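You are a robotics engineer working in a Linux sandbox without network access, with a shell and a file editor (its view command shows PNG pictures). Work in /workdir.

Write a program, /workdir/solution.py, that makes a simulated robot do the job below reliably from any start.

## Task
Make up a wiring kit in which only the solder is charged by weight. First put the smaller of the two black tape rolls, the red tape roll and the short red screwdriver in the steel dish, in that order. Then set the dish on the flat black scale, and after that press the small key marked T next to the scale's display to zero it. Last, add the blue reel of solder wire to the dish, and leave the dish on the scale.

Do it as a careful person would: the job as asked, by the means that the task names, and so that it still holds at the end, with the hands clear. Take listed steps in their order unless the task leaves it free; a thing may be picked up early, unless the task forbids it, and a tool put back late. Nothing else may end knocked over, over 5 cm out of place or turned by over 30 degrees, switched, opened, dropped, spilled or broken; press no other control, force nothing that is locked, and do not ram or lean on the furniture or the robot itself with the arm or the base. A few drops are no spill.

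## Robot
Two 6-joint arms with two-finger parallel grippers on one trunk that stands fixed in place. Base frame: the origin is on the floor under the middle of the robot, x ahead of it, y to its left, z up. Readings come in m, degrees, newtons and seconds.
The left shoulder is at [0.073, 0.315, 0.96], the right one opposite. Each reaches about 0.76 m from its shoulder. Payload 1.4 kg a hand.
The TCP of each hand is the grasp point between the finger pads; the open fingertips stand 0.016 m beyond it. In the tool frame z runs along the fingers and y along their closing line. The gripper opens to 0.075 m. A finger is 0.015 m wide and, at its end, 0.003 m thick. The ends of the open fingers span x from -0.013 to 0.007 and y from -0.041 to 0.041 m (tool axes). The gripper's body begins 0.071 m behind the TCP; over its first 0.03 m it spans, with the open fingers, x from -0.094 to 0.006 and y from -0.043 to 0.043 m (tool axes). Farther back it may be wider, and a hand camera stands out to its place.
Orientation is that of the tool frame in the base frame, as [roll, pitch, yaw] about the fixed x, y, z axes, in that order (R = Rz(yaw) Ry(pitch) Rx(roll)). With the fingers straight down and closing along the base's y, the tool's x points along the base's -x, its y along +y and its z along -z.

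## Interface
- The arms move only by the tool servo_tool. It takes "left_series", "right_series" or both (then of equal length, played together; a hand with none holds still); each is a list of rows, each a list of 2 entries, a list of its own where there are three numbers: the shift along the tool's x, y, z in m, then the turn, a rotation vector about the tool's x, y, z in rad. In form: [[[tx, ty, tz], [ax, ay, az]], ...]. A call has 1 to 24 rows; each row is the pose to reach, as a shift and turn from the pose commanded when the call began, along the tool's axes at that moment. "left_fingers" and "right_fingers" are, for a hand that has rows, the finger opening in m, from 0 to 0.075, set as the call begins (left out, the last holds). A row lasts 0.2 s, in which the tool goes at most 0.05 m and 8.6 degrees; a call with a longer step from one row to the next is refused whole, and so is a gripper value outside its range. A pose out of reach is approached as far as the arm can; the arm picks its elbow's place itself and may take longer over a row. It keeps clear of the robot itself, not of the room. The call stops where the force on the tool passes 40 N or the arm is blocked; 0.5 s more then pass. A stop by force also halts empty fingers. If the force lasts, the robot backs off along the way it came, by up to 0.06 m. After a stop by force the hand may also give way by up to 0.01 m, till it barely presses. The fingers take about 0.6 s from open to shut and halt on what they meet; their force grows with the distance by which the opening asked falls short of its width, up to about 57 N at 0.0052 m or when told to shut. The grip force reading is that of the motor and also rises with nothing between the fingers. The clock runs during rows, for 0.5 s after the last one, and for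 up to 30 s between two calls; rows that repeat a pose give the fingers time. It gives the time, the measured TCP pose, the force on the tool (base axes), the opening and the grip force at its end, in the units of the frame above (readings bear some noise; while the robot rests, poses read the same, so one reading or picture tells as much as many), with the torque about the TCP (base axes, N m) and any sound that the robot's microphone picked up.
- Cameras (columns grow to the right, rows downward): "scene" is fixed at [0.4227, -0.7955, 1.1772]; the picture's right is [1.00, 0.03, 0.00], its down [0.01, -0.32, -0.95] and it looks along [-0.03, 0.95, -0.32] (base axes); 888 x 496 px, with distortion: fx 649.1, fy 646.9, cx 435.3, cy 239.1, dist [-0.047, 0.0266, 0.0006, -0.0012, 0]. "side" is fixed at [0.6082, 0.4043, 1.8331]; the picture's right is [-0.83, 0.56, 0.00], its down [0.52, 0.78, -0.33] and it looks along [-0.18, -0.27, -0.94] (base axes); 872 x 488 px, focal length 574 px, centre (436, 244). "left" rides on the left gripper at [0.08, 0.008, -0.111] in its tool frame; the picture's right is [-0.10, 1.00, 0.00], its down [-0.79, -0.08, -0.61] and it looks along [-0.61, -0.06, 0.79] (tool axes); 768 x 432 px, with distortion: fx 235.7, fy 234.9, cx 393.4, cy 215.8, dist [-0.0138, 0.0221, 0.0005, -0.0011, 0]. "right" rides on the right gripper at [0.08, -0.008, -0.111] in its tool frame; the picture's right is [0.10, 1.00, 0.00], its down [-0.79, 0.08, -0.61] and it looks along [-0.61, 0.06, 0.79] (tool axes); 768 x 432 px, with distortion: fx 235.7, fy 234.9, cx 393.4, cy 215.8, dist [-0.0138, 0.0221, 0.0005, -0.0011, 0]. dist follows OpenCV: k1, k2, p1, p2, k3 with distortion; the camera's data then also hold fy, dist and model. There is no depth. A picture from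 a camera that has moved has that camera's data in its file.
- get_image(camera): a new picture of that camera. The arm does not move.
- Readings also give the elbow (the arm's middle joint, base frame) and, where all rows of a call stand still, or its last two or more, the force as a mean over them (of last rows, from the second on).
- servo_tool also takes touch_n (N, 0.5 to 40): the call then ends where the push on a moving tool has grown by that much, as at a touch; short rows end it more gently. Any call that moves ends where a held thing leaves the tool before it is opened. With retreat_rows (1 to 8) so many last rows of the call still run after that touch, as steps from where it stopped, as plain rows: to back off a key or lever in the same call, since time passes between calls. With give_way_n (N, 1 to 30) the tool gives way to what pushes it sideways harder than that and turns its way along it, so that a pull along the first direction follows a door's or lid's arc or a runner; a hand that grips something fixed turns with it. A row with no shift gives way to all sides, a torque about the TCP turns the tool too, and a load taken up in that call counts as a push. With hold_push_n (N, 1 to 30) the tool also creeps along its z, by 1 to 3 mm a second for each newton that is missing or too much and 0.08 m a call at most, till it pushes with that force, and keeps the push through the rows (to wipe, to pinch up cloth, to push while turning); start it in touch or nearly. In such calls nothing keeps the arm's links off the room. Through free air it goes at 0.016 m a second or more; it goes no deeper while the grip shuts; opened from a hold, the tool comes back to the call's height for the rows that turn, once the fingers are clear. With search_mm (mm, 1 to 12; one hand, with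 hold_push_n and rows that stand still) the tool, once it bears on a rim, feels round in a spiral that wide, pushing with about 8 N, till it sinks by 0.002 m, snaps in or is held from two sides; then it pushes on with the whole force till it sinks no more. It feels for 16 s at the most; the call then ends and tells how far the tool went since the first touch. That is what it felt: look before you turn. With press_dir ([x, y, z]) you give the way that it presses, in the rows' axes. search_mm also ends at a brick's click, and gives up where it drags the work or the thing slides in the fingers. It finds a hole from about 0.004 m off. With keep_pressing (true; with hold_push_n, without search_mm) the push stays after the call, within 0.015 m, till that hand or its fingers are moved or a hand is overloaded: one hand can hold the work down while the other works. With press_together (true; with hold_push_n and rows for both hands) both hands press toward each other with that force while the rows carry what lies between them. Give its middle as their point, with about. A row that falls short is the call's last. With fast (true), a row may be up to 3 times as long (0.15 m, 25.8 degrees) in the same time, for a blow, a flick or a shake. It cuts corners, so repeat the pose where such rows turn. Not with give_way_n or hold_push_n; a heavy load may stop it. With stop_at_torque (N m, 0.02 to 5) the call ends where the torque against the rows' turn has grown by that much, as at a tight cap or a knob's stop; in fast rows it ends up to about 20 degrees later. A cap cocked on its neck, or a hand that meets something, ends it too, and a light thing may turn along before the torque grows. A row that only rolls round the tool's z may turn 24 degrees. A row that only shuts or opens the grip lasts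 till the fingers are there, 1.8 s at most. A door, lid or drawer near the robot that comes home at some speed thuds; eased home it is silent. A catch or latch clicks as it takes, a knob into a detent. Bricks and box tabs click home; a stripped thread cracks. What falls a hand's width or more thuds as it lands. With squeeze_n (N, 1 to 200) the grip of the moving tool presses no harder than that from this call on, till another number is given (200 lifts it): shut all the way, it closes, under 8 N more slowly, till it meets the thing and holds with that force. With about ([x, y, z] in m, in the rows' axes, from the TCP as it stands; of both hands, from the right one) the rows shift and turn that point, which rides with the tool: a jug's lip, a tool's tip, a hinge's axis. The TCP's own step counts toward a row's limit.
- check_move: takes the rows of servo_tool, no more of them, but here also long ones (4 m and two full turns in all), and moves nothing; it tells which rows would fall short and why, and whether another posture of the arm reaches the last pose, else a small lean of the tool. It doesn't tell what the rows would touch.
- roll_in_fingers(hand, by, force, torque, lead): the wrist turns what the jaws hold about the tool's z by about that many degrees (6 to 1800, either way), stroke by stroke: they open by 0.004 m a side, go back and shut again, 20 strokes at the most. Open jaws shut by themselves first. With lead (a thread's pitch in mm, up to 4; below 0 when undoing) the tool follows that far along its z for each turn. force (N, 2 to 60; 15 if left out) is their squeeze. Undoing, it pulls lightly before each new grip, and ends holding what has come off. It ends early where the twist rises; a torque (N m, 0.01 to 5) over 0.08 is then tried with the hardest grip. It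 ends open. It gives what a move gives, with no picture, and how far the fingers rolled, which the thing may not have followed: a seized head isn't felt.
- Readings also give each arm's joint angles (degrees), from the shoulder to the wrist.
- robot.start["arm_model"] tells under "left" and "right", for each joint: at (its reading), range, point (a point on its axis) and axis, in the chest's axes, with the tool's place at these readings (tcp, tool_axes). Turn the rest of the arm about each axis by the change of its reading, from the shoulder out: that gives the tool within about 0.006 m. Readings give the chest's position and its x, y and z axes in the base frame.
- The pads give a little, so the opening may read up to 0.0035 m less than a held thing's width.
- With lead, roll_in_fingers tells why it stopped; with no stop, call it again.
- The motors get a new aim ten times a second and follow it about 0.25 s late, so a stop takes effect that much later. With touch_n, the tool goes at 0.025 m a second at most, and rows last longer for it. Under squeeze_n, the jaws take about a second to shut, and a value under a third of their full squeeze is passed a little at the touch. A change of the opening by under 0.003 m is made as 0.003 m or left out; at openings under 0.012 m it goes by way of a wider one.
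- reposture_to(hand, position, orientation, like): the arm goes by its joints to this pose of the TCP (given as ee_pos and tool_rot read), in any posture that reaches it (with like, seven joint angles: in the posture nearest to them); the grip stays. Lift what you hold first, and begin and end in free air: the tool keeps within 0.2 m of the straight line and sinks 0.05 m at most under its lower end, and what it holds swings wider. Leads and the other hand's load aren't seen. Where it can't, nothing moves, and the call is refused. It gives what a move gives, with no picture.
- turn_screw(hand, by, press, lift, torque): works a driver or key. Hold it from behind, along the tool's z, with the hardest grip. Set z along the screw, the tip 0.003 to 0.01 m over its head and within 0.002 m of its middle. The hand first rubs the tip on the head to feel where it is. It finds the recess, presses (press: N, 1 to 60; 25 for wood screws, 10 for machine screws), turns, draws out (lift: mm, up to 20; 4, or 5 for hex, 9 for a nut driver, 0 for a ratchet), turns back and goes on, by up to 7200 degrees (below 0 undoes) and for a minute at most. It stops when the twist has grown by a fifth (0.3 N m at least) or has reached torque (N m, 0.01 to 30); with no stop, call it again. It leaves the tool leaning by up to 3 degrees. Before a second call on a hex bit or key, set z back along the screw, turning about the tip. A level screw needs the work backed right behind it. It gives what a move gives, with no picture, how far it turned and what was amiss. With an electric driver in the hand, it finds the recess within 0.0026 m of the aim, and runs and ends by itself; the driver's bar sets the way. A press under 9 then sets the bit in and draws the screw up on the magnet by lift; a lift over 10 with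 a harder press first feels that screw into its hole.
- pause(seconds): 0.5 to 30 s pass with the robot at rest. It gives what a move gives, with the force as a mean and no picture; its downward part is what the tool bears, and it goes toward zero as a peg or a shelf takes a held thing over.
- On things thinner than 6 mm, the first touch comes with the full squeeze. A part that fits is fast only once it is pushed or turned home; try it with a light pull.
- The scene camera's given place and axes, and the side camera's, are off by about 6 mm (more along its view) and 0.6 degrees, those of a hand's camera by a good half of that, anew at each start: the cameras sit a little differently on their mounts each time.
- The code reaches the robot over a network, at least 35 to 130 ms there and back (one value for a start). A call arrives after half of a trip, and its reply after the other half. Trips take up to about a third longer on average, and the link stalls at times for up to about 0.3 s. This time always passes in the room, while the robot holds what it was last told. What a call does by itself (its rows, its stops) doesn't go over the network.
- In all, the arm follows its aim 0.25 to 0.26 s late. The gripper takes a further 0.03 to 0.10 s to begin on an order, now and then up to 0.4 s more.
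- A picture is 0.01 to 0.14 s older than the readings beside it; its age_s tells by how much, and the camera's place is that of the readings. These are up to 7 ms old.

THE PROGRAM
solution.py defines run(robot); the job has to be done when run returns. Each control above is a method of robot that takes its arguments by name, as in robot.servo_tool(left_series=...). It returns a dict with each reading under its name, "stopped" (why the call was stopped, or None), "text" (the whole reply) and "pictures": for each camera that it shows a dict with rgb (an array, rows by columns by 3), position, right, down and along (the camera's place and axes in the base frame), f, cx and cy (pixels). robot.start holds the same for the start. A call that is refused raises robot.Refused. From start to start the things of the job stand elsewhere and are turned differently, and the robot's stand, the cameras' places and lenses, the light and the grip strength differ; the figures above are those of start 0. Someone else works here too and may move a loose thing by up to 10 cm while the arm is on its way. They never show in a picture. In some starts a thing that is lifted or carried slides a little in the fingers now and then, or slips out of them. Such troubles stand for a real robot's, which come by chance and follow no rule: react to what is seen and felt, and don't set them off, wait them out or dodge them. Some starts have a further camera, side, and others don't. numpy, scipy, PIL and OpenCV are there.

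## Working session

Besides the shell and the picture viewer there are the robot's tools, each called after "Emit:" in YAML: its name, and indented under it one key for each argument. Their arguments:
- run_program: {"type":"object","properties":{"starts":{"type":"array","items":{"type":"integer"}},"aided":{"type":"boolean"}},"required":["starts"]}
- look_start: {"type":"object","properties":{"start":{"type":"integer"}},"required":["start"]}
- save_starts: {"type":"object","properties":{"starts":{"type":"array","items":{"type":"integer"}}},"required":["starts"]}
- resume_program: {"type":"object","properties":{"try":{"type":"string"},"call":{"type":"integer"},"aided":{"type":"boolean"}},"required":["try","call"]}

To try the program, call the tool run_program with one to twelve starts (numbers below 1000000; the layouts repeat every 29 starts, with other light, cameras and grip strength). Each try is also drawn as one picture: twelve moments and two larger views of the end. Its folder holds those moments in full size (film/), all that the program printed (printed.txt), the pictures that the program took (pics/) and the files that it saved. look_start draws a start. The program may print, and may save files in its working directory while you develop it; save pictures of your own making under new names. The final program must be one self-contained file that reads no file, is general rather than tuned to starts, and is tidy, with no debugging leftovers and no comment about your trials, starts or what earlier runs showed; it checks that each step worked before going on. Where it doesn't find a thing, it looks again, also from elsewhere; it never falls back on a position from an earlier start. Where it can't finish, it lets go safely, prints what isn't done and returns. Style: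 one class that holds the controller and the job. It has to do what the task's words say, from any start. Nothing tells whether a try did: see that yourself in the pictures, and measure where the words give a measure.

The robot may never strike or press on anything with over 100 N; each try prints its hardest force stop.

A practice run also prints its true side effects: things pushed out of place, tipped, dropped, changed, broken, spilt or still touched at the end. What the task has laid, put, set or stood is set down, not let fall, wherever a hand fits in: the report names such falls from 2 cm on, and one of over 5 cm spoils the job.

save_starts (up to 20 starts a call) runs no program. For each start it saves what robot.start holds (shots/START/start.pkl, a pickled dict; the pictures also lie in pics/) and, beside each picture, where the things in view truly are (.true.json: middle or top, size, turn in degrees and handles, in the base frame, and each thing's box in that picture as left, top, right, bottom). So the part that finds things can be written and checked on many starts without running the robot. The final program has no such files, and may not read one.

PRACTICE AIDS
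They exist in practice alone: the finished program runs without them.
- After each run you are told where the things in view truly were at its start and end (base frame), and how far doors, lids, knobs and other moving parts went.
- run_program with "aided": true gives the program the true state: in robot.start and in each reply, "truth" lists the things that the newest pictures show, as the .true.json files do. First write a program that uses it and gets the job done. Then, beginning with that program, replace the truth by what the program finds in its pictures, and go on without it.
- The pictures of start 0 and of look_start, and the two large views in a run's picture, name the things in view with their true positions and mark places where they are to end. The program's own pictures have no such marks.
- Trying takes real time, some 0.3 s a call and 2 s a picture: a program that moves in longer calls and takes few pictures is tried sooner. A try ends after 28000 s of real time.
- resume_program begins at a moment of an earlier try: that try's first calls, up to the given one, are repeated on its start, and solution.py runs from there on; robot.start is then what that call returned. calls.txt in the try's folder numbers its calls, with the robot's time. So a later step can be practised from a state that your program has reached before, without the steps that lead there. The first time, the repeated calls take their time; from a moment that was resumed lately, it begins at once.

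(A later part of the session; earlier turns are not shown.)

```bash
cd /workdir; ls; ls src tools exp; wc -l src/*.py; cat src/0_head.py src/a_geometry.py
```

```text
build.py
core.py
events.pkl
exp
pics
runs
shots
solution.py
src
start0
tools
view
exp:
e1.py
e2.py
e3.py
e4.py

src:
0_head.py
a_geometry.py
b_camera.py
c_things.py
f_motion.py
g_plan.py
h_job.py

tools:
__pycache__
ba.py
cache.py
calls.py
crop.py
crops.py
dev.py
disp.py
dry.py
dry.sh
ed.py
fr.py
geo.py
hmap.py
hook.py
insp.py
jolt.py
kin.py
lg.sh
lk.py
lows.sh
mont.py
mv.py
path.py
plans.py
raw.py
reel.py
reg.py
rel.py
restock.py
sd.py
seat.py
seat2.py
slide.py
slips.py
sum.py
summ.py
tips.py
tracer.py
   58 src/0_head.py
  145 src/a_geometry.py
  139 src/b_camera.py
  233 src/c_things.py
  233 src/f_motion.py
  175 src/g_plan.py
  289 src/h_job.py
 1272 total
"""Make up a wiring kit: fill the dish, set it on the scale, zero the scale, add the solder.

Both hands picture the bench first. From these pictures the program finds the things of the job, maps the rest and
learns how far the soft arms stand from their readings. It looks again before every grasp, release and key press,
and checks the result afterwards. Lengths are in metres, poses are 4 x 4 matrices in the base frame.
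"""
from functools import partial
from types import SimpleNamespace as Record

import cv2
import numpy as np
from numpy.linalg import norm
from scipy import ndimage, sparse
from scipy.spatial import KDTree
from scipy.spatial.distance import cdist
from scipy.spatial.transform import Rotation

UP = np.array([0.0, 0.0, 1.0])

# The arms.
HANDS = ("left", "right")
JOINTS = [0, 1, 3, 4, 5, 6]                     # the readings' third angle belongs to no joint
STRAIGHT_ELBOW = np.radians(28)                 # the least bend that is used
STIFFNESS = np.array([80, 80, 80, 10, 10, 10])  # of the joints, in N m per radian

# The gripper, in the tool frame.
OPEN, EMPTY = 0.075, 0.0015                     # the widest gap, and the gap under which nothing is held
FINGER = [(0.016, -0.004, 0.003), (-0.004, -0.02, 0.008), (-0.035, -0.046, 0.017), (-0.047, -0.085, 0.02),
          (-0.066, -0.094, 0.024)]              # sections from the tip on: z, the slanted side's x, thickness
FINGER_END, FINGER_BACK = 0.016, 0.006          # z of the tip; x of the straight side, which faces the camera
FINGERTIPS = np.array([[FINGER_BACK, -0.039, FINGER_END], [FINGER_BACK, 0.039, FINGER_END]])
PAD = np.array([-0.002, 0.0, 0.009])            # the point between the pads that is set on a thing's axis
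PINCH = np.array([-0.005, 0.0, 0.0])            # the middle of what the pads cover of the dish's wall

# Expected spreads: joint offsets, joint sag, shift and turn of the camera on its mount; one pose; one ray.
ERROR_SPREAD = np.r_[np.radians([2.5] * 6 + [8] * 6), [0.004] * 3, np.radians([0.4] * 3)]
POSE_SPREAD = np.r_[[0.001] * 3, np.radians([0.15] * 3)]
RAY_NOISE = 0.0017

# Poses of the tools above all clutter: x, y, z, heading, lean, tilt.
PARKED = {"left": (0.24, 0.47, 1.0, 30, 0, 0), "right": (0.24, -0.47, 1.0, -30, 0, 0)}
SURVEY = {"left": [(0.38, 0.44, 0.97, 0, 3, 0), (0.49, 0.40, 0.99, -65, 2, -20), (0.40, 0.30, 0.97, -75, 0, -6),
                   (0.45, 0.30, 0.97, -5, 10, 0), (0.57, 0.30, 1.01, -75, 0, -30), (0.55, 0.27, 1.01, 70, 0, 28),
                   (0.41, 0.22, 0.97, 50, 0, 8), (0.42, 0.12, 0.98, -10, 14, -10), (0.44, 0.04, 0.98, -50, 26, 0),
                   (0.36, 0.06, 0.97, -90, 5, -4)],
          "right": [(0.38, -0.36, 0.98, 15, 2, 0), (0.42, -0.28, 0.99, 70, 0, 12), (0.44, -0.22, 0.98, 0, 10, -6),
                    (0.40, -0.20, 0.97, -55, 0, -6), (0.50, -0.10, 1.01, -45, 8, -26), (0.52, -0.12, 1.01, 85, 10, 26),
                    (0.40, -0.04, 0.97, 10, 14, -8), (0.42, 0.06, 0.98, 50, 32, 0), (0.36, 0.0, 0.97, 100, 8, 12)]}

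# The way of working.
WORKSPACE = ((0.26, -0.48), (0.86, 0.56))       # corners of the area that is searched and mapped
BENCH_GUESS = 0.76                              # its height, until the survey has measured it
HOVER = 0.045                                   # above its goal, where a hand takes a last look
GENTLE, FIRM = 0.012, 0.02                      # how far the command may lead a tool that bears on something
WAYPOINTS = 21
APPROACHES, SIGHTS, MISHAPS = 4, 5, 10          # limits: to one thing, of one place, in the whole job


# ---------------------------------------------------------------- geometry

def unit(v):
    return v / np.maximum(norm(v, axis=-1, keepdims=True), 1e-12)


def skew(v):
    return np.cross(np.eye(3), v[..., None, :])


def make_pose(rotation, position):
    """4 x 4 poses from rotation matrices and positions; both may be stacks."""
    position = np.asarray(position, float)
    pose = np.zeros(np.broadcast_shapes(rotation.shape[:-2], position.shape[:-1]) + (4, 4))
    pose[..., :3, :3], pose[..., :3, 3], pose[..., 3, 3] = rotation, position, 1
    return pose


def tool_pose(position, heading, lean=0, tilt=0):
    """Fingers down, their tips leaning out along the heading and tilted across it (degrees)."""
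    angles = np.stack(np.broadcast_arrays(heading, -np.asarray(tilt), 180 - np.asarray(lean)), -1)
    rotation = Rotation.from_euler("ZXY", angles.reshape(-1, 3), degrees=True).as_matrix()
    return make_pose(rotation.reshape(angles.shape + (3,)), position)


def level_pose(position, turn=0):
    return tool_pose(position, turn, lean=180)


def shifted(pose, shift):
    return make_pose(pose[..., :3, :3], pose[..., :3, 3] + shift)


def difference(pose, other):
    """Shift and turn (base axes) that lead from other to pose."""
    turn = pose[..., :3, :3] @ np.swapaxes(other[..., :3, :3], -1, -2)
    turn = Rotation.from_matrix(turn.reshape(-1, 3, 3)).as_rotvec().reshape(turn.shape[:-1])
    return np.concatenate([pose[..., :3, 3] - other[..., :3, 3], turn], -1)


def nudged(pose, step):
    """The pose after a shift and turn as difference() gives them."""
    turn = Rotation.from_rotvec(step[..., 3:].reshape(-1, 3)).as_matrix()
    turn = turn.reshape(step.shape[:-1] + (3, 3))
    return make_pose(turn @ pose[..., :3, :3], pose[..., :3, 3] + step[..., :3])


def blend(start, end, share):
    return nudged(start, share * difference(end, start))


def transform(pose, points):
    return points @ np.swapaxes(pose[..., :3, :3], -1, -2) + pose[..., None, :3, 3]


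def direction(degrees):
    angle = np.radians(degrees)
    return np.stack([np.cos(angle), np.sin(angle), np.zeros_like(angle)], -1)


def bearing(vector):
    return np.degrees(np.arctan2(vector[..., 1], vector[..., 0]))


def wrapped(degrees):
    return (degrees + 180) % 360 - 180


def lattice(*axes):
    """All combinations of the values, one row each."""
    return np.stack(np.meshgrid(*axes, indexing="ij"), -1).reshape(-1, len(axes)).astype(float)


# -------------------------------------------------------------- kinematics

def read_arm(model, chest):
    """The six real joints of an arm as twists in the base frame."""
    points = transform(chest, np.array(model["point"])[JOINTS])
    axes = unit(np.array(model["axis"])[JOINTS] @ chest[:3, :3].T)
    twists = np.zeros((6, 4, 4))
    twists[:, :3, :3], twists[:, :3, 3] = skew(axes), np.cross(points, axes)
    tool = make_pose(Rotation.from_matrix(np.transpose(model["tool_axes"])).as_matrix(), model["tcp"])
    limits = np.radians(model["range"])[JOINTS]
    limits[2, 0] = STRAIGHT_ELBOW
    return Record(points=points, axes=axes, twists=twists, tool=chest @ tool, limits=limits,
                  zero=np.radians(model["at"])[JOINTS])


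def forward(arm, angles):
    """Tool pose, joint axes and joint points at these angles."""
    pose = np.broadcast_to(np.eye(4), angles.shape[:-1] + (4, 4))
    axes, points = [], []
    for joint, twist in enumerate(arm.twists):
        axes.append(pose[..., :3, :3] @ arm.axes[joint])
        points.append(pose[..., :3, :3] @ arm.points[joint] + pose[..., :3, 3])
        turn = (angles[..., joint] - arm.zero[joint])[..., None, None]
        pose = pose @ (np.eye(4) + np.sin(turn) * twist + (1 - np.cos(turn)) * twist @ twist)
    return pose @ arm.tool, np.stack(axes, -2), np.stack(points, -2)


def inverse(arm, poses):
    """Joint angles for the poses, and the degrees left to the nearest limit (below 0: out of reach)."""
    angles = np.zeros(poses.shape[:-2] + (6,)) + np.radians([0, 40, 80, 40, 90, 0])
    azimuth = bearing(poses[..., :3, 3] - arm.points[0])
    angles[..., 0] = np.radians(azimuth) * arm.axes[0, 2]
    angles[..., 5] = np.radians(wrapped(azimuth + 90 - bearing(poses[..., :3, 1]))) * (arm.axes[5] @ arm.tool[:3, 2])
    for _ in range(12):
        pose, axes, points = forward(arm, angles)
        error = difference(poses, pose) * [1, 1, 1, 0.2, 0.2, 0.2]
        rows = np.concatenate([np.cross(axes, pose[..., None, :3, 3] - points), 0.2 * axes], -1)
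        step = np.linalg.solve(rows @ np.swapaxes(rows, -1, -2) + 1e-5 * np.eye(6), rows @ error[..., None])[..., 0]
        step /= np.maximum(1, np.abs(step).max(-1, keepdims=True) / 0.5)
        angles = np.clip(angles + step, *arm.limits.T)
    margin = np.degrees(np.minimum(angles - arm.limits[:, 0], arm.limits[:, 1] - angles).min(-1))
    miss = norm(error, axis=-1)
    return angles, np.where(miss < 0.001, margin, -1000 * miss)


def joint_errors(arm, angles, errors):
    """How far the joints truly stand from their readings: an offset each, and sag under the arm's weight."""
    pose, axes, points = forward(arm, angles)
    forearm = 0.3 * points[..., 2, :] + 0.7 * points[..., 3, :]
    hand = 0.6 * points[..., 5, :] + 0.4 * pose[..., :3, 3]
    levers = np.stack([forearm] * 3 + [hand] * 3, -2) - points
    return errors[:6] + errors[6:12] * np.cross(axes, levers)[..., 2]


def load_sag(arm, angles, load):
    """How far the joints give under a load that rides with the tool."""
    pose, axes, points = forward(arm, angles)
    levers = (pose @ load.pose)[..., None, :3, 3] - points
    return -load.weight * np.cross(axes, levers)[..., 2] / STIFFNESS


def true_tool(arm, angles, reading, errors):
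    """Where the tool truly is when it reads so."""
    actual = forward(arm, angles + joint_errors(arm, angles, errors))[0]
    return actual @ np.linalg.inv(forward(arm, angles)[0]) @ reading


def true_camera(arm, view, errors):
    mount = nudged(view.mount, errors[12:])
    return true_tool(arm, view.angles, view.reading, errors) @ mount
```

```bash
cd /workdir; cat src/b_camera.py src/c_things.py
```

```text
# ----------------------------------------------------------------- cameras

def camera_pose(shot):
    axes = np.transpose([shot["right"], shot["down"], shot["along"]])
    return make_pose(Rotation.from_matrix(axes).as_matrix(), shot["position"])


def project(view, points):
    """Pixels of points of the base frame; far outside the picture for points behind the camera."""
    local = np.float32(view.pose[:3, :3].T @ (points.reshape(-1, 3) - view.pose[:3, 3]).T)
    x, y = np.clip(local[:2] / np.maximum(local[2], 1e-4), -3, 3)
    k1, k2, p1, p2, k3 = view.dist.tolist()
    (fx, _, cx), (_, fy, cy), _ = view.lens.tolist()
    r2 = x * x + y * y
    radial = 1 + r2 * (k1 + r2 * (k2 + r2 * k3)) + 2 * (p2 * x + p1 * y)
    return np.stack([fx * (x * radial + p2 * r2) + cx, fy * (y * radial + p1 * r2) + cy], -1).reshape(points.shape[:-1] + (2,))


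def sight_lines(view, pixels):
    """Unit rays through the pixels, in the camera's axes."""
    flat = cv2.undistortPointsIter(np.array(pixels, float).reshape(-1, 1, 2), view.lens, view.dist,
                                   None, None, (cv2.TERM_CRITERIA_COUNT, 20, 0))[:, 0]
    return unit(np.c_[flat, np.ones(len(flat))])


def sample(image, pixels):
    """The image's values at a two-dimensional array of pixels; 0 outside it."""
    return cv2.remap(image, pixels, None, cv2.INTER_LINEAR)


def plane_grid(low, high, step, height):
    """Points of a level plane; x grows along the rows and y along the columns."""
    x, y = np.meshgrid(np.arange(low[0], high[0], step), np.arange(low[1], high[1], step))
    return np.stack([x, y, np.full_like(x, height)], -1)


def gripper_parts(gap):
    """Corners of the convex parts of the gripper, in the tool frame."""
    parts = [lattice([-0.094, FINGER_BACK], [-0.05, 0.05], [-0.064, -0.095]), lattice([-0.075, 0], [-0.034, 0.034], [-0.08, -0.16])]
    for side in (-1, 1):
        sections = [lattice([far, FINGER_BACK], side * (gap / 2 + np.array([0, thick])), [z]) for z, far, thick in FINGER]
        parts += [np.concatenate(pair) for pair in zip(sections, sections[1:])]
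    return parts


def clear_part(view, mount, parts):
    """Mask of the pixels that these convex parts, which ride with the tool, do not hide."""
    mask = np.ones(view.rgb.shape[:2], np.float32)
    for part in parts:
        corners = project(Record(pose=mount, lens=view.lens, dist=view.dist), part)
        cv2.fillConvexPoly(mask, cv2.convexHull(np.int32(corners.round())), 0)
    return cv2.erode(mask, np.ones((5, 5)))


def find_fingertips(views):
    """Rays to the tips of the open fingers, which are what stays dark in all pictures of one hand."""
    view, tips = views[0], []
    for expected in project(Record(pose=view.mount, lens=view.lens, dist=view.dist), FINGERTIPS):
        left, top = expected.astype(int) - 22
        patch = np.percentile([each.rgb[top:top + 45, left:left + 45].max(2) for each in views], 80, axis=0)
        patch = cv2.resize(patch, None, fx=4, fy=4, interpolation=cv2.INTER_CUBIC)
        dark = patch < (np.percentile(patch, 3) + np.median(patch)) / 2
        labels = ndimage.label(dark)[0]
        rows, columns = np.nonzero(labels == np.bincount(labels[-1][dark[-1]], minlength=2).argmax())
        end = rows <= rows.min() + 4
        tips.append([left + (columns[end].mean() - 1.5) / 4, top + (rows[end].mean() - 1.5) / 4])
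    return sight_lines(view, tips)


def find_features(view, height):
    """SIFT features of the picture as seen from straight above, so that all views can be compared."""
    centre = view.pose[:3, 3]
    above = centre[2] - height
    step = 0.7 * above / view.lens[0, 0]
    grid = plane_grid(centre - 1.9 * above - 0.05, centre + 1.9 * above + 0.05, 10 * step, height)
    seen = grid[sample(view.clear, project(view, grid)) > 0]
    grid = plane_grid(seen.min(0), seen.max(0) + step, step, height)
    pixels = project(view, grid)
    plan = sample(cv2.cvtColor(view.rgb, cv2.COLOR_RGB2GRAY), pixels)
    usable = cv2.erode(sample(view.clear, pixels), np.ones((9, 9)))
    keys, looks = cv2.SIFT_create(2000, contrastThreshold=0.015).detectAndCompute(plan, np.uint8(usable > 0.99))
    if not keys:
        return Record(places=np.zeros((0, 3)), rays=np.zeros((0, 3)), looks=np.zeros((0, 128)))
    places = grid[0, 0] + np.array([[*np.subtract(key.pt, 0.25), 0] for key in keys]) * step
    return Record(places=places, rays=sight_lines(view, project(view, places)),
                  looks=np.sqrt(looks / looks.sum(1, keepdims=True)))


def match_features(one, other):
    """Index pairs of features that look alike and fit one motion of the camera."""
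    none = np.zeros((0, 2), int)
    if min(len(one.places), len(other.places)) < 15:
        return none
    likeness = one.looks @ other.looks.T
    likeness[cdist(one.places, other.places) > 0.12] = 0
    first, second = np.arange(len(likeness)), likeness.argmax(1)
    best, mutual = likeness.max(1), likeness.argmax(0)[second] == first
    likeness[first, second] = 0
    pairs = np.c_[first, second][mutual & (1 - best < 0.64 * (1 - likeness.max(1)))]
    if len(pairs) < 15:
        return none
    flat = [rays[:, :2] / rays[:, 2:] for rays in (one.rays[pairs[:, 0]], other.rays[pairs[:, 1]])]
    fits = cv2.findEssentialMat(*flat, np.eye(3), cv2.USAC_MAGSAC, 0.999, 0.005)[1]
    return pairs[fits.ravel() > 0] if fits is not None and fits.sum() >= 15 else none


def link_features(features):
    """For every feature, numbered through all pictures: its picture and its landmark (-1: none)."""
    starts = np.cumsum([0] + [len(found.places) for found in features])
    links = np.concatenate([match_features(features[i], features[j]) + [starts[i], starts[j]]
                            for i in range(len(features)) for j in range(i)])
    graph = sparse.coo_matrix((np.ones(len(links)), links.T), shape=(starts[-1], starts[-1]))
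    group = sparse.csgraph.connected_components(graph, directed=False)[1]
    picture = np.repeat(np.arange(len(features)), np.diff(starts))
    sightings = np.bincount(group)
    sound = (sightings > 1) & (sightings == np.bincount(np.unique(np.c_[group, picture], axis=0)[:, 0]))
    return picture, np.where(sound, np.cumsum(sound) - 1, -1)[group]


def ray_misfit(poses, rays, points):
    """Angles between rays and their points, in units of the pixel noise, with their slopes for camera and point."""
    offsets = points - poses[..., :3, 3]
    towards, seen = unit(offsets), (poses[..., :3, :3] @ rays[..., None])[..., 0]
    by_point = (np.eye(3) - towards[:, :, None] * towards[:, None, :]) / norm(offsets, axis=1)[:, None, None]
    by_camera = np.concatenate([-by_point, skew(seen)], 2)
    return (towards - seen) / RAY_NOISE, by_camera / RAY_NOISE, by_point / RAY_NOISE


def block_matrix(blocks, columns, count):
    """Sparse matrix with one block in each block row."""
    rows, height, width = blocks.shape
    return sparse.bsr_matrix((blocks, columns, np.arange(rows + 1)), shape=(rows * height, count * width)).tocsr()


def slopes(function, at):
    value = function(at)
    return value, np.transpose([(function(at + step) - value) / 1e-6 for step in 1e-6 * np.eye(len(at))])


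# ------------------------------------------------------------------ things

def ring(radius, count=24, depth=0.0):
    return radius * direction(np.arange(count) * 360 / count) - depth * UP


def patch(xs, ys):
    return lattice(xs, ys, [0])


def drum(radius, height):
    return np.concatenate([ring(share * radius, 40, depth) for share in (0.3, 0.7, 1) for depth in np.linspace(0, height, 5)])


def box_edge(half_x, half_y, corner, grow):
    """Points along the straight sides of a rectangle, moved outward by grow."""
    along = np.linspace(-1, 1, 5)
    return np.r_[patch(along * (half_x - corner), [-half_y - grow, half_y + grow]),
                 patch([-half_x - grow, half_x + grow], along * (half_y - corner))]


def handle_side(side, grow):
    """Points along one side of the screwdriver's handle, moved outward by grow."""
    along, radius = np.array(HANDLE).T
    return np.c_[along, side * (radius + grow), 0 * along]


def cue(channel, absent, present, at, against=None):
    """Evidence for a thing: a channel's value at its points, or the contrast with other points."""
    return Record(channel=channel, middle=(absent + present) / 2, half=(present - absent) / 2, count=len(at),
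                  points=at if against is None else np.r_[at, against])


def pale_ring(absent, present, radius, beside, sectors):
    """One cue for each sector of a ring that is paler than the ring beside it."""
    return [cue("light", absent, present, at, against)
            for at, against in zip(np.split(ring(radius), sectors), np.split(ring(beside), sectors))]


# A thing's origin is the middle of its top face; for the screwdriver, the thickest place of its handle's axis,
# with x toward the blade; for the scale, the middle of its display, with x toward the key. The reel's x points
# to where the stiff end of its wire stands out. A likeness over "sure" tells a thing from all else on the bench;
# one over "faint" shows that it lies, partly covered, in the dish.
HANDLE = [(-0.013, 0.0105), (-0.006, 0.013), (0.002, 0.0135), (0.010, 0.012), (0.018, 0.0095), (0.028, 0.0075),
          (0.038, 0.0085)]                      # places along the screwdriver and its radius there
SHANK = [(0.048, 0.003), (0.056, 0.003), (0.064, 0.003), (0.072, 0.003)]
BUTT, FERRULE = -0.019, 0.044
SCALE_MIDDLE, SCALE_HALF = np.array([0.0, 0.0857, 0.0]), np.array([0.085, 0.11])
KEY = np.array([0.055, 0.0, 0.003])
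DISH_RIM, DISH_FLOOR, DISH_DEPTH = 0.0745, 0.063, 0.028     # two radii, and from the rim down to the floor
DISH_HEIGHT, DISH_FLARE = 0.043, 20
WIRE = np.linspace([0.029, -0.0017, 0.003], [0.038, -0.010, 0.018], 15)
ROLL_SIDES = {"black tape": 50, "red tape": -55}            # degrees round the dish from its far side
THINGS = {
    "black tape": Record(radius=0.023, height=0.019, weight=0.2, turns=1, sure=0.56, faint=0.41, solid=drum(0.023, 0.019), cues=[
        cue("light", 0.0, 0.2, ring(0.0176, 16), ring(0.021, 16)),
        *pale_ring(0.03, 0.17, 0.0176, 0.021, 4), *pale_ring(0.0, 0.12, 0.0176, 0.0143, 2),
        cue("light", 0.8, 0.5, ring(0.021, 12)), cue("red", 0.4, 0.2, ring(0.021, 12))]),
    "red tape": Record(radius=0.0285, height=0.016, weight=0.2, turns=1, sure=0.48, faint=0.29, solid=drum(0.0285, 0.016), cues=[
        cue("red", 0.2, 0.5, ring(0.0235, 12)), cue("red", 0.0, 0.45, ring(0.0265), ring(0.0305)),
        cue("red", 0.0, 0.45, ring(0.0215), ring(0.0172)), cue("red", 0.45, 0.25, ring(0.007, 6))]),
    "screwdriver": Record(radius=0.0135, height=0.0135, weight=0.4, turns=24, sure=0.6, faint=0.46, solid=np.concatenate(
        [ring(radius, 12)[:, [2, 0, 1]] + [along, 0, 0] for along, radius in HANDLE + SHANK]), cues=[
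        cue("red", 0.2, 0.5, ring(0.007, 8)),
        cue("red", 0.2, 0.5, patch([0.02, 0.028, 0.036], [-0.003, 0.003])),
        cue("red", 0.2, 0.5, patch([-0.006, 0, 0.006], [-0.009])), cue("red", 0.2, 0.5, patch([-0.006, 0, 0.006], [0.009])),
        cue("red", 0.0, 0.55, handle_side(1, -0.002), handle_side(1, 0.003)),
        cue("red", 0.0, 0.55, handle_side(-1, -0.002), handle_side(-1, 0.003)),
        cue("red", 0.0, 0.55, patch([BUTT + 0.003], [-0.003, 0.003]), patch([BUTT - 0.008], [-0.003, 0.003])),
        cue("red", 0.0, 0.55, patch([FERRULE - 0.003], [-0.003, 0.003]), patch([FERRULE + 0.007], [-0.003, 0.003])),
        cue("thin", 0.02, 0.12, patch(np.arange(0.05, 0.071, 0.004), [0]))]),
    "reel": Record(radius=0.026, height=0.028, weight=1.1, turns=1, sure=0.58, faint=0.3, solid=np.r_[drum(0.026, 0.028), WIRE], cues=[
        cue("blue", 0.05, 0.25, ring(0.0215, 12)), cue("blue", 0.0, 0.3, ring(0.019), ring(0.015)),
        cue("blue", 0.0, 0.3, ring(0.0245), ring(0.028)), cue("light", 0.6, 0.9, ring(0.0135, 8))]),
    "dish": Record(radius=DISH_RIM, height=DISH_HEIGHT, weight=3.9, turns=1, sure=0.56, solid=np.concatenate(
        [ring(DISH_RIM + share * (DISH_FLOOR - DISH_RIM), 120, share * DISH_DEPTH) for share in np.linspace(0, 1, 8)]
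        + [ring(share * DISH_FLOOR, 150, DISH_HEIGHT) for share in (0.3, 0.65, 1)]), cues=[
        cue("edge", 0.0, 0.08, ring(DISH_RIM)), cue("across", 0.0, 0.2, ring(DISH_RIM - 0.002, 48), ring(DISH_RIM + 0.002, 48)),
        cue("edge", 0.0, 0.05, ring(DISH_RIM, 48), ring(DISH_RIM + 0.005, 48)),
        cue("edge", 0.0, 0.08, ring(DISH_FLOOR, 36, DISH_DEPTH)), cue("colour", 0.4, 0.2, ring(0.07, 16, 0.005))]),
    "scale": Record(radius=0.06, height=0.018, turns=36, sure=0.56, solid=SCALE_MIDDLE + patch(
        *[np.linspace(-half, half, 40) for half in SCALE_HALF]), cues=[
        cue("green", 0.0, 0.04, patch([-0.008, 0.008], [-0.008, 0.008])),
        cue("light", 0.0, 0.5, box_edge(0.03, 0.012, 0.003, -0.0012), box_edge(0.03, 0.012, 0.003, 0.0012)),
        cue("light", 0.0, 0.3, box_edge(0.03, 0.012, 0.005, -0.003), box_edge(0.03, 0.012, 0.005, 0.006)),
        cue("light", 0.8, 0.5, patch([-0.06, -0.045, 0.04, 0.07], [0.02, 0.035])),
        cue("light", 0.0, 0.25, patch([-0.003, 0, 0.003], [0.0035]) + KEY, patch([-0.003, 0, 0.003], [0.012]) + KEY)]),
}
HEAPED = THINGS | {"red tape": Record(**vars(THINGS["red tape"]) | {"cues": THINGS["red tape"].cues[:-1]})}  # hole covered
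SCALE_OUTLINE = [cue("light", 0.0, 0.25, SCALE_MIDDLE + box_edge(*SCALE_HALF, 0.02, 0.005),
                     SCALE_MIDDLE + box_edge(*SCALE_HALF, 0.02, -0.005))]
KIT = ["black tape", "red tape", "screwdriver"]


def add_channels(view, bench):
    """Colour channels of a picture, balanced on the brightest part of the bench."""
    pixels = project(view, plane_grid(*WORKSPACE, 0.005, bench))
    colours = sample(view.rgb, pixels)[sample(view.clear, pixels) > 0.99].astype(np.float32)
    view.white = np.maximum(np.median(colours[colours.min(1) >= np.percentile(colours.min(1), 85)], axis=0), 120)
    tone = view.rgb / view.white
    red, green, blue = cv2.split(tone)
    most, least, light = tone.max(2), tone.min(2), np.sqrt(tone.mean(2))
    view.channels = {"light": light, "across": light,
                     "edge": np.hypot(cv2.Sobel(light, -1, 1, 0), cv2.Sobel(light, -1, 0, 1)) / 8,
                     "thin": cv2.dilate(np.abs(light - cv2.medianBlur(light, 5)), np.ones((2, 2))),
                     "red": (red - green - 0.7 * np.abs(green - blue)) / (red + 0.12),
                     "blue": (blue - red) / (blue + 0.12), "colour": (most - least) / (most + 0.25),
                     "green": (green - (red + blue) / 2) / (green + 0.12) * (least > 0.6 * most)}


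def view_worth(offsets):
    """How much a camera at these offsets from a thing tells about it: the nearer and steeper, the more."""
    distance = norm(offsets, axis=-1)
    return np.clip(offsets[..., 2] / distance - 0.3, 0, 1) * np.minimum(0.3 / distance, 1.5) ** 2


def likeness(cues, poses, views):
    """From 0 to 1: how well all the cues are met at each pose, over the views that show it."""
    met, seen = np.zeros((2, len(cues), len(poses)))
    for view in views:
        worth = view_worth(view.pose[:3, 3] - poses[:, :3, 3])
        near = np.flatnonzero(worth > 0.1)
        for index, each in enumerate(cues if len(near) else []):
            pixels = project(view, transform(poses[near], each.points))
            value, clear = sample(view.channels[each.channel], pixels), sample(view.clear, pixels) > 0.99
            if len(each.points) > each.count:
                value, clear = value[:, :each.count] - value[:, each.count:], clear[:, :each.count] & clear[:, each.count:]
            value = np.abs(value) if each.channel == "across" else value
            met[index, near] += worth[near] * (clear * (0.5 + 0.5 * np.tanh((value - each.middle) / each.half))).mean(1)
            seen[index, near] += worth[near] * clear.mean(1)
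    return np.exp(np.log((met + 0.01) / (seen + 0.08)).mean(0))


def refine(cues, pose, views, reach):
    """Climb to the best pose nearby; reach is the first step for each part of a shift and turn."""
    random = np.random.default_rng(0)
    for shrink in (1, 1, 0.6, 0.6, 0.4, 0.25, 0.15, 0.1):
        poses = np.r_[[pose], nudged(pose, shrink * random.uniform(-1, 1, (100, 6)) * reach)]
        scores = likeness(cues, poses, views)
        pose = poses[scores.argmax()]
    return pose, scores.max()


def region(low, high, heights):
    """The places to try in a search of a rectangle."""
    return lattice(np.arange(low[0], high[0], 0.003), np.arange(low[1], high[1], 0.003), heights)


def search(thing, views, places):
    """The best pose for a thing at or near these places, and its likeness there."""
    def scored(cues, poses):
        return np.concatenate([likeness(cues, part, views) for part in np.array_split(poses, len(poses) // 5000 + 1)])

    places = places[np.argsort(-scored(thing.cues[:1], level_pose(places)))[:max(300, len(places) // 80)]]
    poses = level_pose(places[:, None], np.arange(thing.turns) * 360 / thing.turns).reshape(-1, 4, 4)
    scores, found = scored(thing.cues, poses), []
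    for _ in range(3):
        best = poses[scores.argmax()]
        found.append(refine(thing.cues, best, views, [0.002, 0.002, 0, 0, 0, 0.09 * (thing.turns > 1)]))
        scores[norm(difference(poses, best) * [1, 1, 1, 0, 0, 0.02], axis=1) < 0.014] = 0
    pose, score = max(found, key=lambda candidate: candidate[1])
    if thing is THINGS["reel"]:
        poses = level_pose(pose[:3, 3], np.arange(0, 360, 3))
        pose = poses[likeness([cue("thin", 0.02, 0.12, WIRE)], poses, views).argmax()]
    return pose, score


def shows_zero(scale, view):
    """Whether the writing on the display is as narrow as "0 g": ink beside its middle, none toward its ends."""
    pose, score = refine(THINGS["scale"].cues, scale, [view], [0.002, 0.002, 0, 0, 0, 0.03])
    face = plane_grid((-0.027, -0.0075), (0.027, 0.0075), 0.0005, 0)
    light = sample(view.channels["light"], project(view, transform(pose, face)))
    ink = cv2.morphologyEx(light, cv2.MORPH_BLACKHAT, np.ones((1, 11))).mean(0)
    middle, ends = ([ink[np.abs(face[0, :, 0] - side * place) < half].mean() for side in (-1, 1)]
                    for place, half in ((0.009, 0.005), (0.022, 0.004)))
    return score > 0.5 and min(middle) > 0.04 and max(ends) < 0.2 * min(middle)


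# ----------------------------------------------------------------- clutter

def clutter_votes(view):
    """For each pixel, a little above 0 where something stands in the way and down to -1 where the bench is bare."""
    tone = view.rgb / view.white
    pale = np.clip((tone.min(2) - 0.4) / 0.2, 0, 1) * np.clip((tone.min(2) / (tone.max(2) + 1e-3) - 0.6) / 0.15, 0, 1)
    small = cv2.resize(view.rgb, None, fx=0.25, fy=0.25, interpolation=cv2.INTER_AREA)
    ground = cv2.resize(cv2.medianBlur(small, 27), view.rgb.shape[1::-1]) / view.white
    even = np.clip(2 - np.abs(np.sqrt(tone) - np.sqrt(ground)).max(2) / 0.1, 0, 1)
    bare = np.float32(np.maximum(pale, even * np.where(ground.max(2) > 0.4, 1, 0.35)))
    bare = cv2.dilate(cv2.erode(bare, np.ones((5, 5))), np.ones((3, 3)))
    return (0.2 - 1.2 * bare) * view.clear


def find_clutter(views, bench):
    """Points that fill whatever stands on the bench: the space through which no picture shows it bare."""
    cells = np.float32(plane_grid(*WORKSPACE, 0.004, bench) + np.arange(0.004, 0.16, 0.005)[:, None, None, None] * UP)
    rows = cells.reshape(-1, cells.shape[2], 3)
    filled = sum(sample(clutter_votes(view), project(view, rows)) for view in views).reshape(cells.shape[:3]) > 0.7
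    cores = ndimage.binary_erosion(filled[6:], np.ones((1, 3, 3)))      # thin streaks over low things have none
    filled[6:] = ndimage.binary_dilation(cores, np.ones((3, 3, 3)), iterations=3, mask=filled[6:])
    labels = ndimage.label(filled, np.ones((3, 3, 3)))[0]
    sizes = np.bincount(labels.ravel())[labels] * filled
    real = sizes > np.where(np.isin(labels, labels[:6]), 20, 250)       # a small speck must stand on the bench
    points = cells[np.logical_or.accumulate(real[::-1])[::-1]]
    tall = points[points[:, 2] > bench + 0.145]                         # may go on above the mapped space
    return np.concatenate([points] + [tall + rise * UP for rise in np.arange(0.02, 0.15, 0.02)])


def fence_behind(scale, outward):
    """Points for a wall beyond the scale's far, outer edges; a pale wall does not show in the clutter."""
    middle = transform(scale, SCALE_MIDDLE[None])[0]
    offsets = lattice(np.arange(0.02, 0.22, 0.01), outward * np.arange(0.05, 0.22, 0.01), np.arange(0, 0.24, 0.01))
    return middle + offsets[(np.abs(offsets @ scale[:3, :2]) > SCALE_HALF + 0.005).any(1)]


def gripper_outline(gap):
    """Points on the fingers, the body and the camera, in the tool frame."""
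    parts = [lattice(np.linspace(-0.094, FINGER_BACK, 6), np.linspace(-0.05, 0.05, 6), [-0.064]),
             lattice([-0.08, -0.044, -0.005], [-0.036, 0, 0.036], [-0.1, -0.14, -0.18]),
             lattice([0.066, 0.083, 0.103], [-0.025, 0, 0.025], [-0.098, -0.117, -0.136]), lattice([0.025, 0.045], [0], [-0.12])]
    ends, fars, thicks = np.array(FINGER[::-1]).T
    for z in (0.016, 0.009, 0.002, -0.006, -0.015, -0.025, -0.036, -0.047):
        outer = gap / 2 + np.interp(z, ends, thicks)
        parts.append(lattice(np.linspace(np.interp(z, ends, fars), FINGER_BACK, 3), [-outer, outer], [z]))
    return np.concatenate(parts)


def crowding(poses, outline, obstacles, bench, margin):
    """For each pose of the tool and each point of its outline, how far it comes within the margin of anything."""
    points = transform(poses, outline)
    distance = np.minimum(obstacles.query(points, distance_upper_bound=np.max(margin))[0], points[..., 2] - bench + 0.006)
    return np.maximum(1 - distance / margin, 0) ** 3
```

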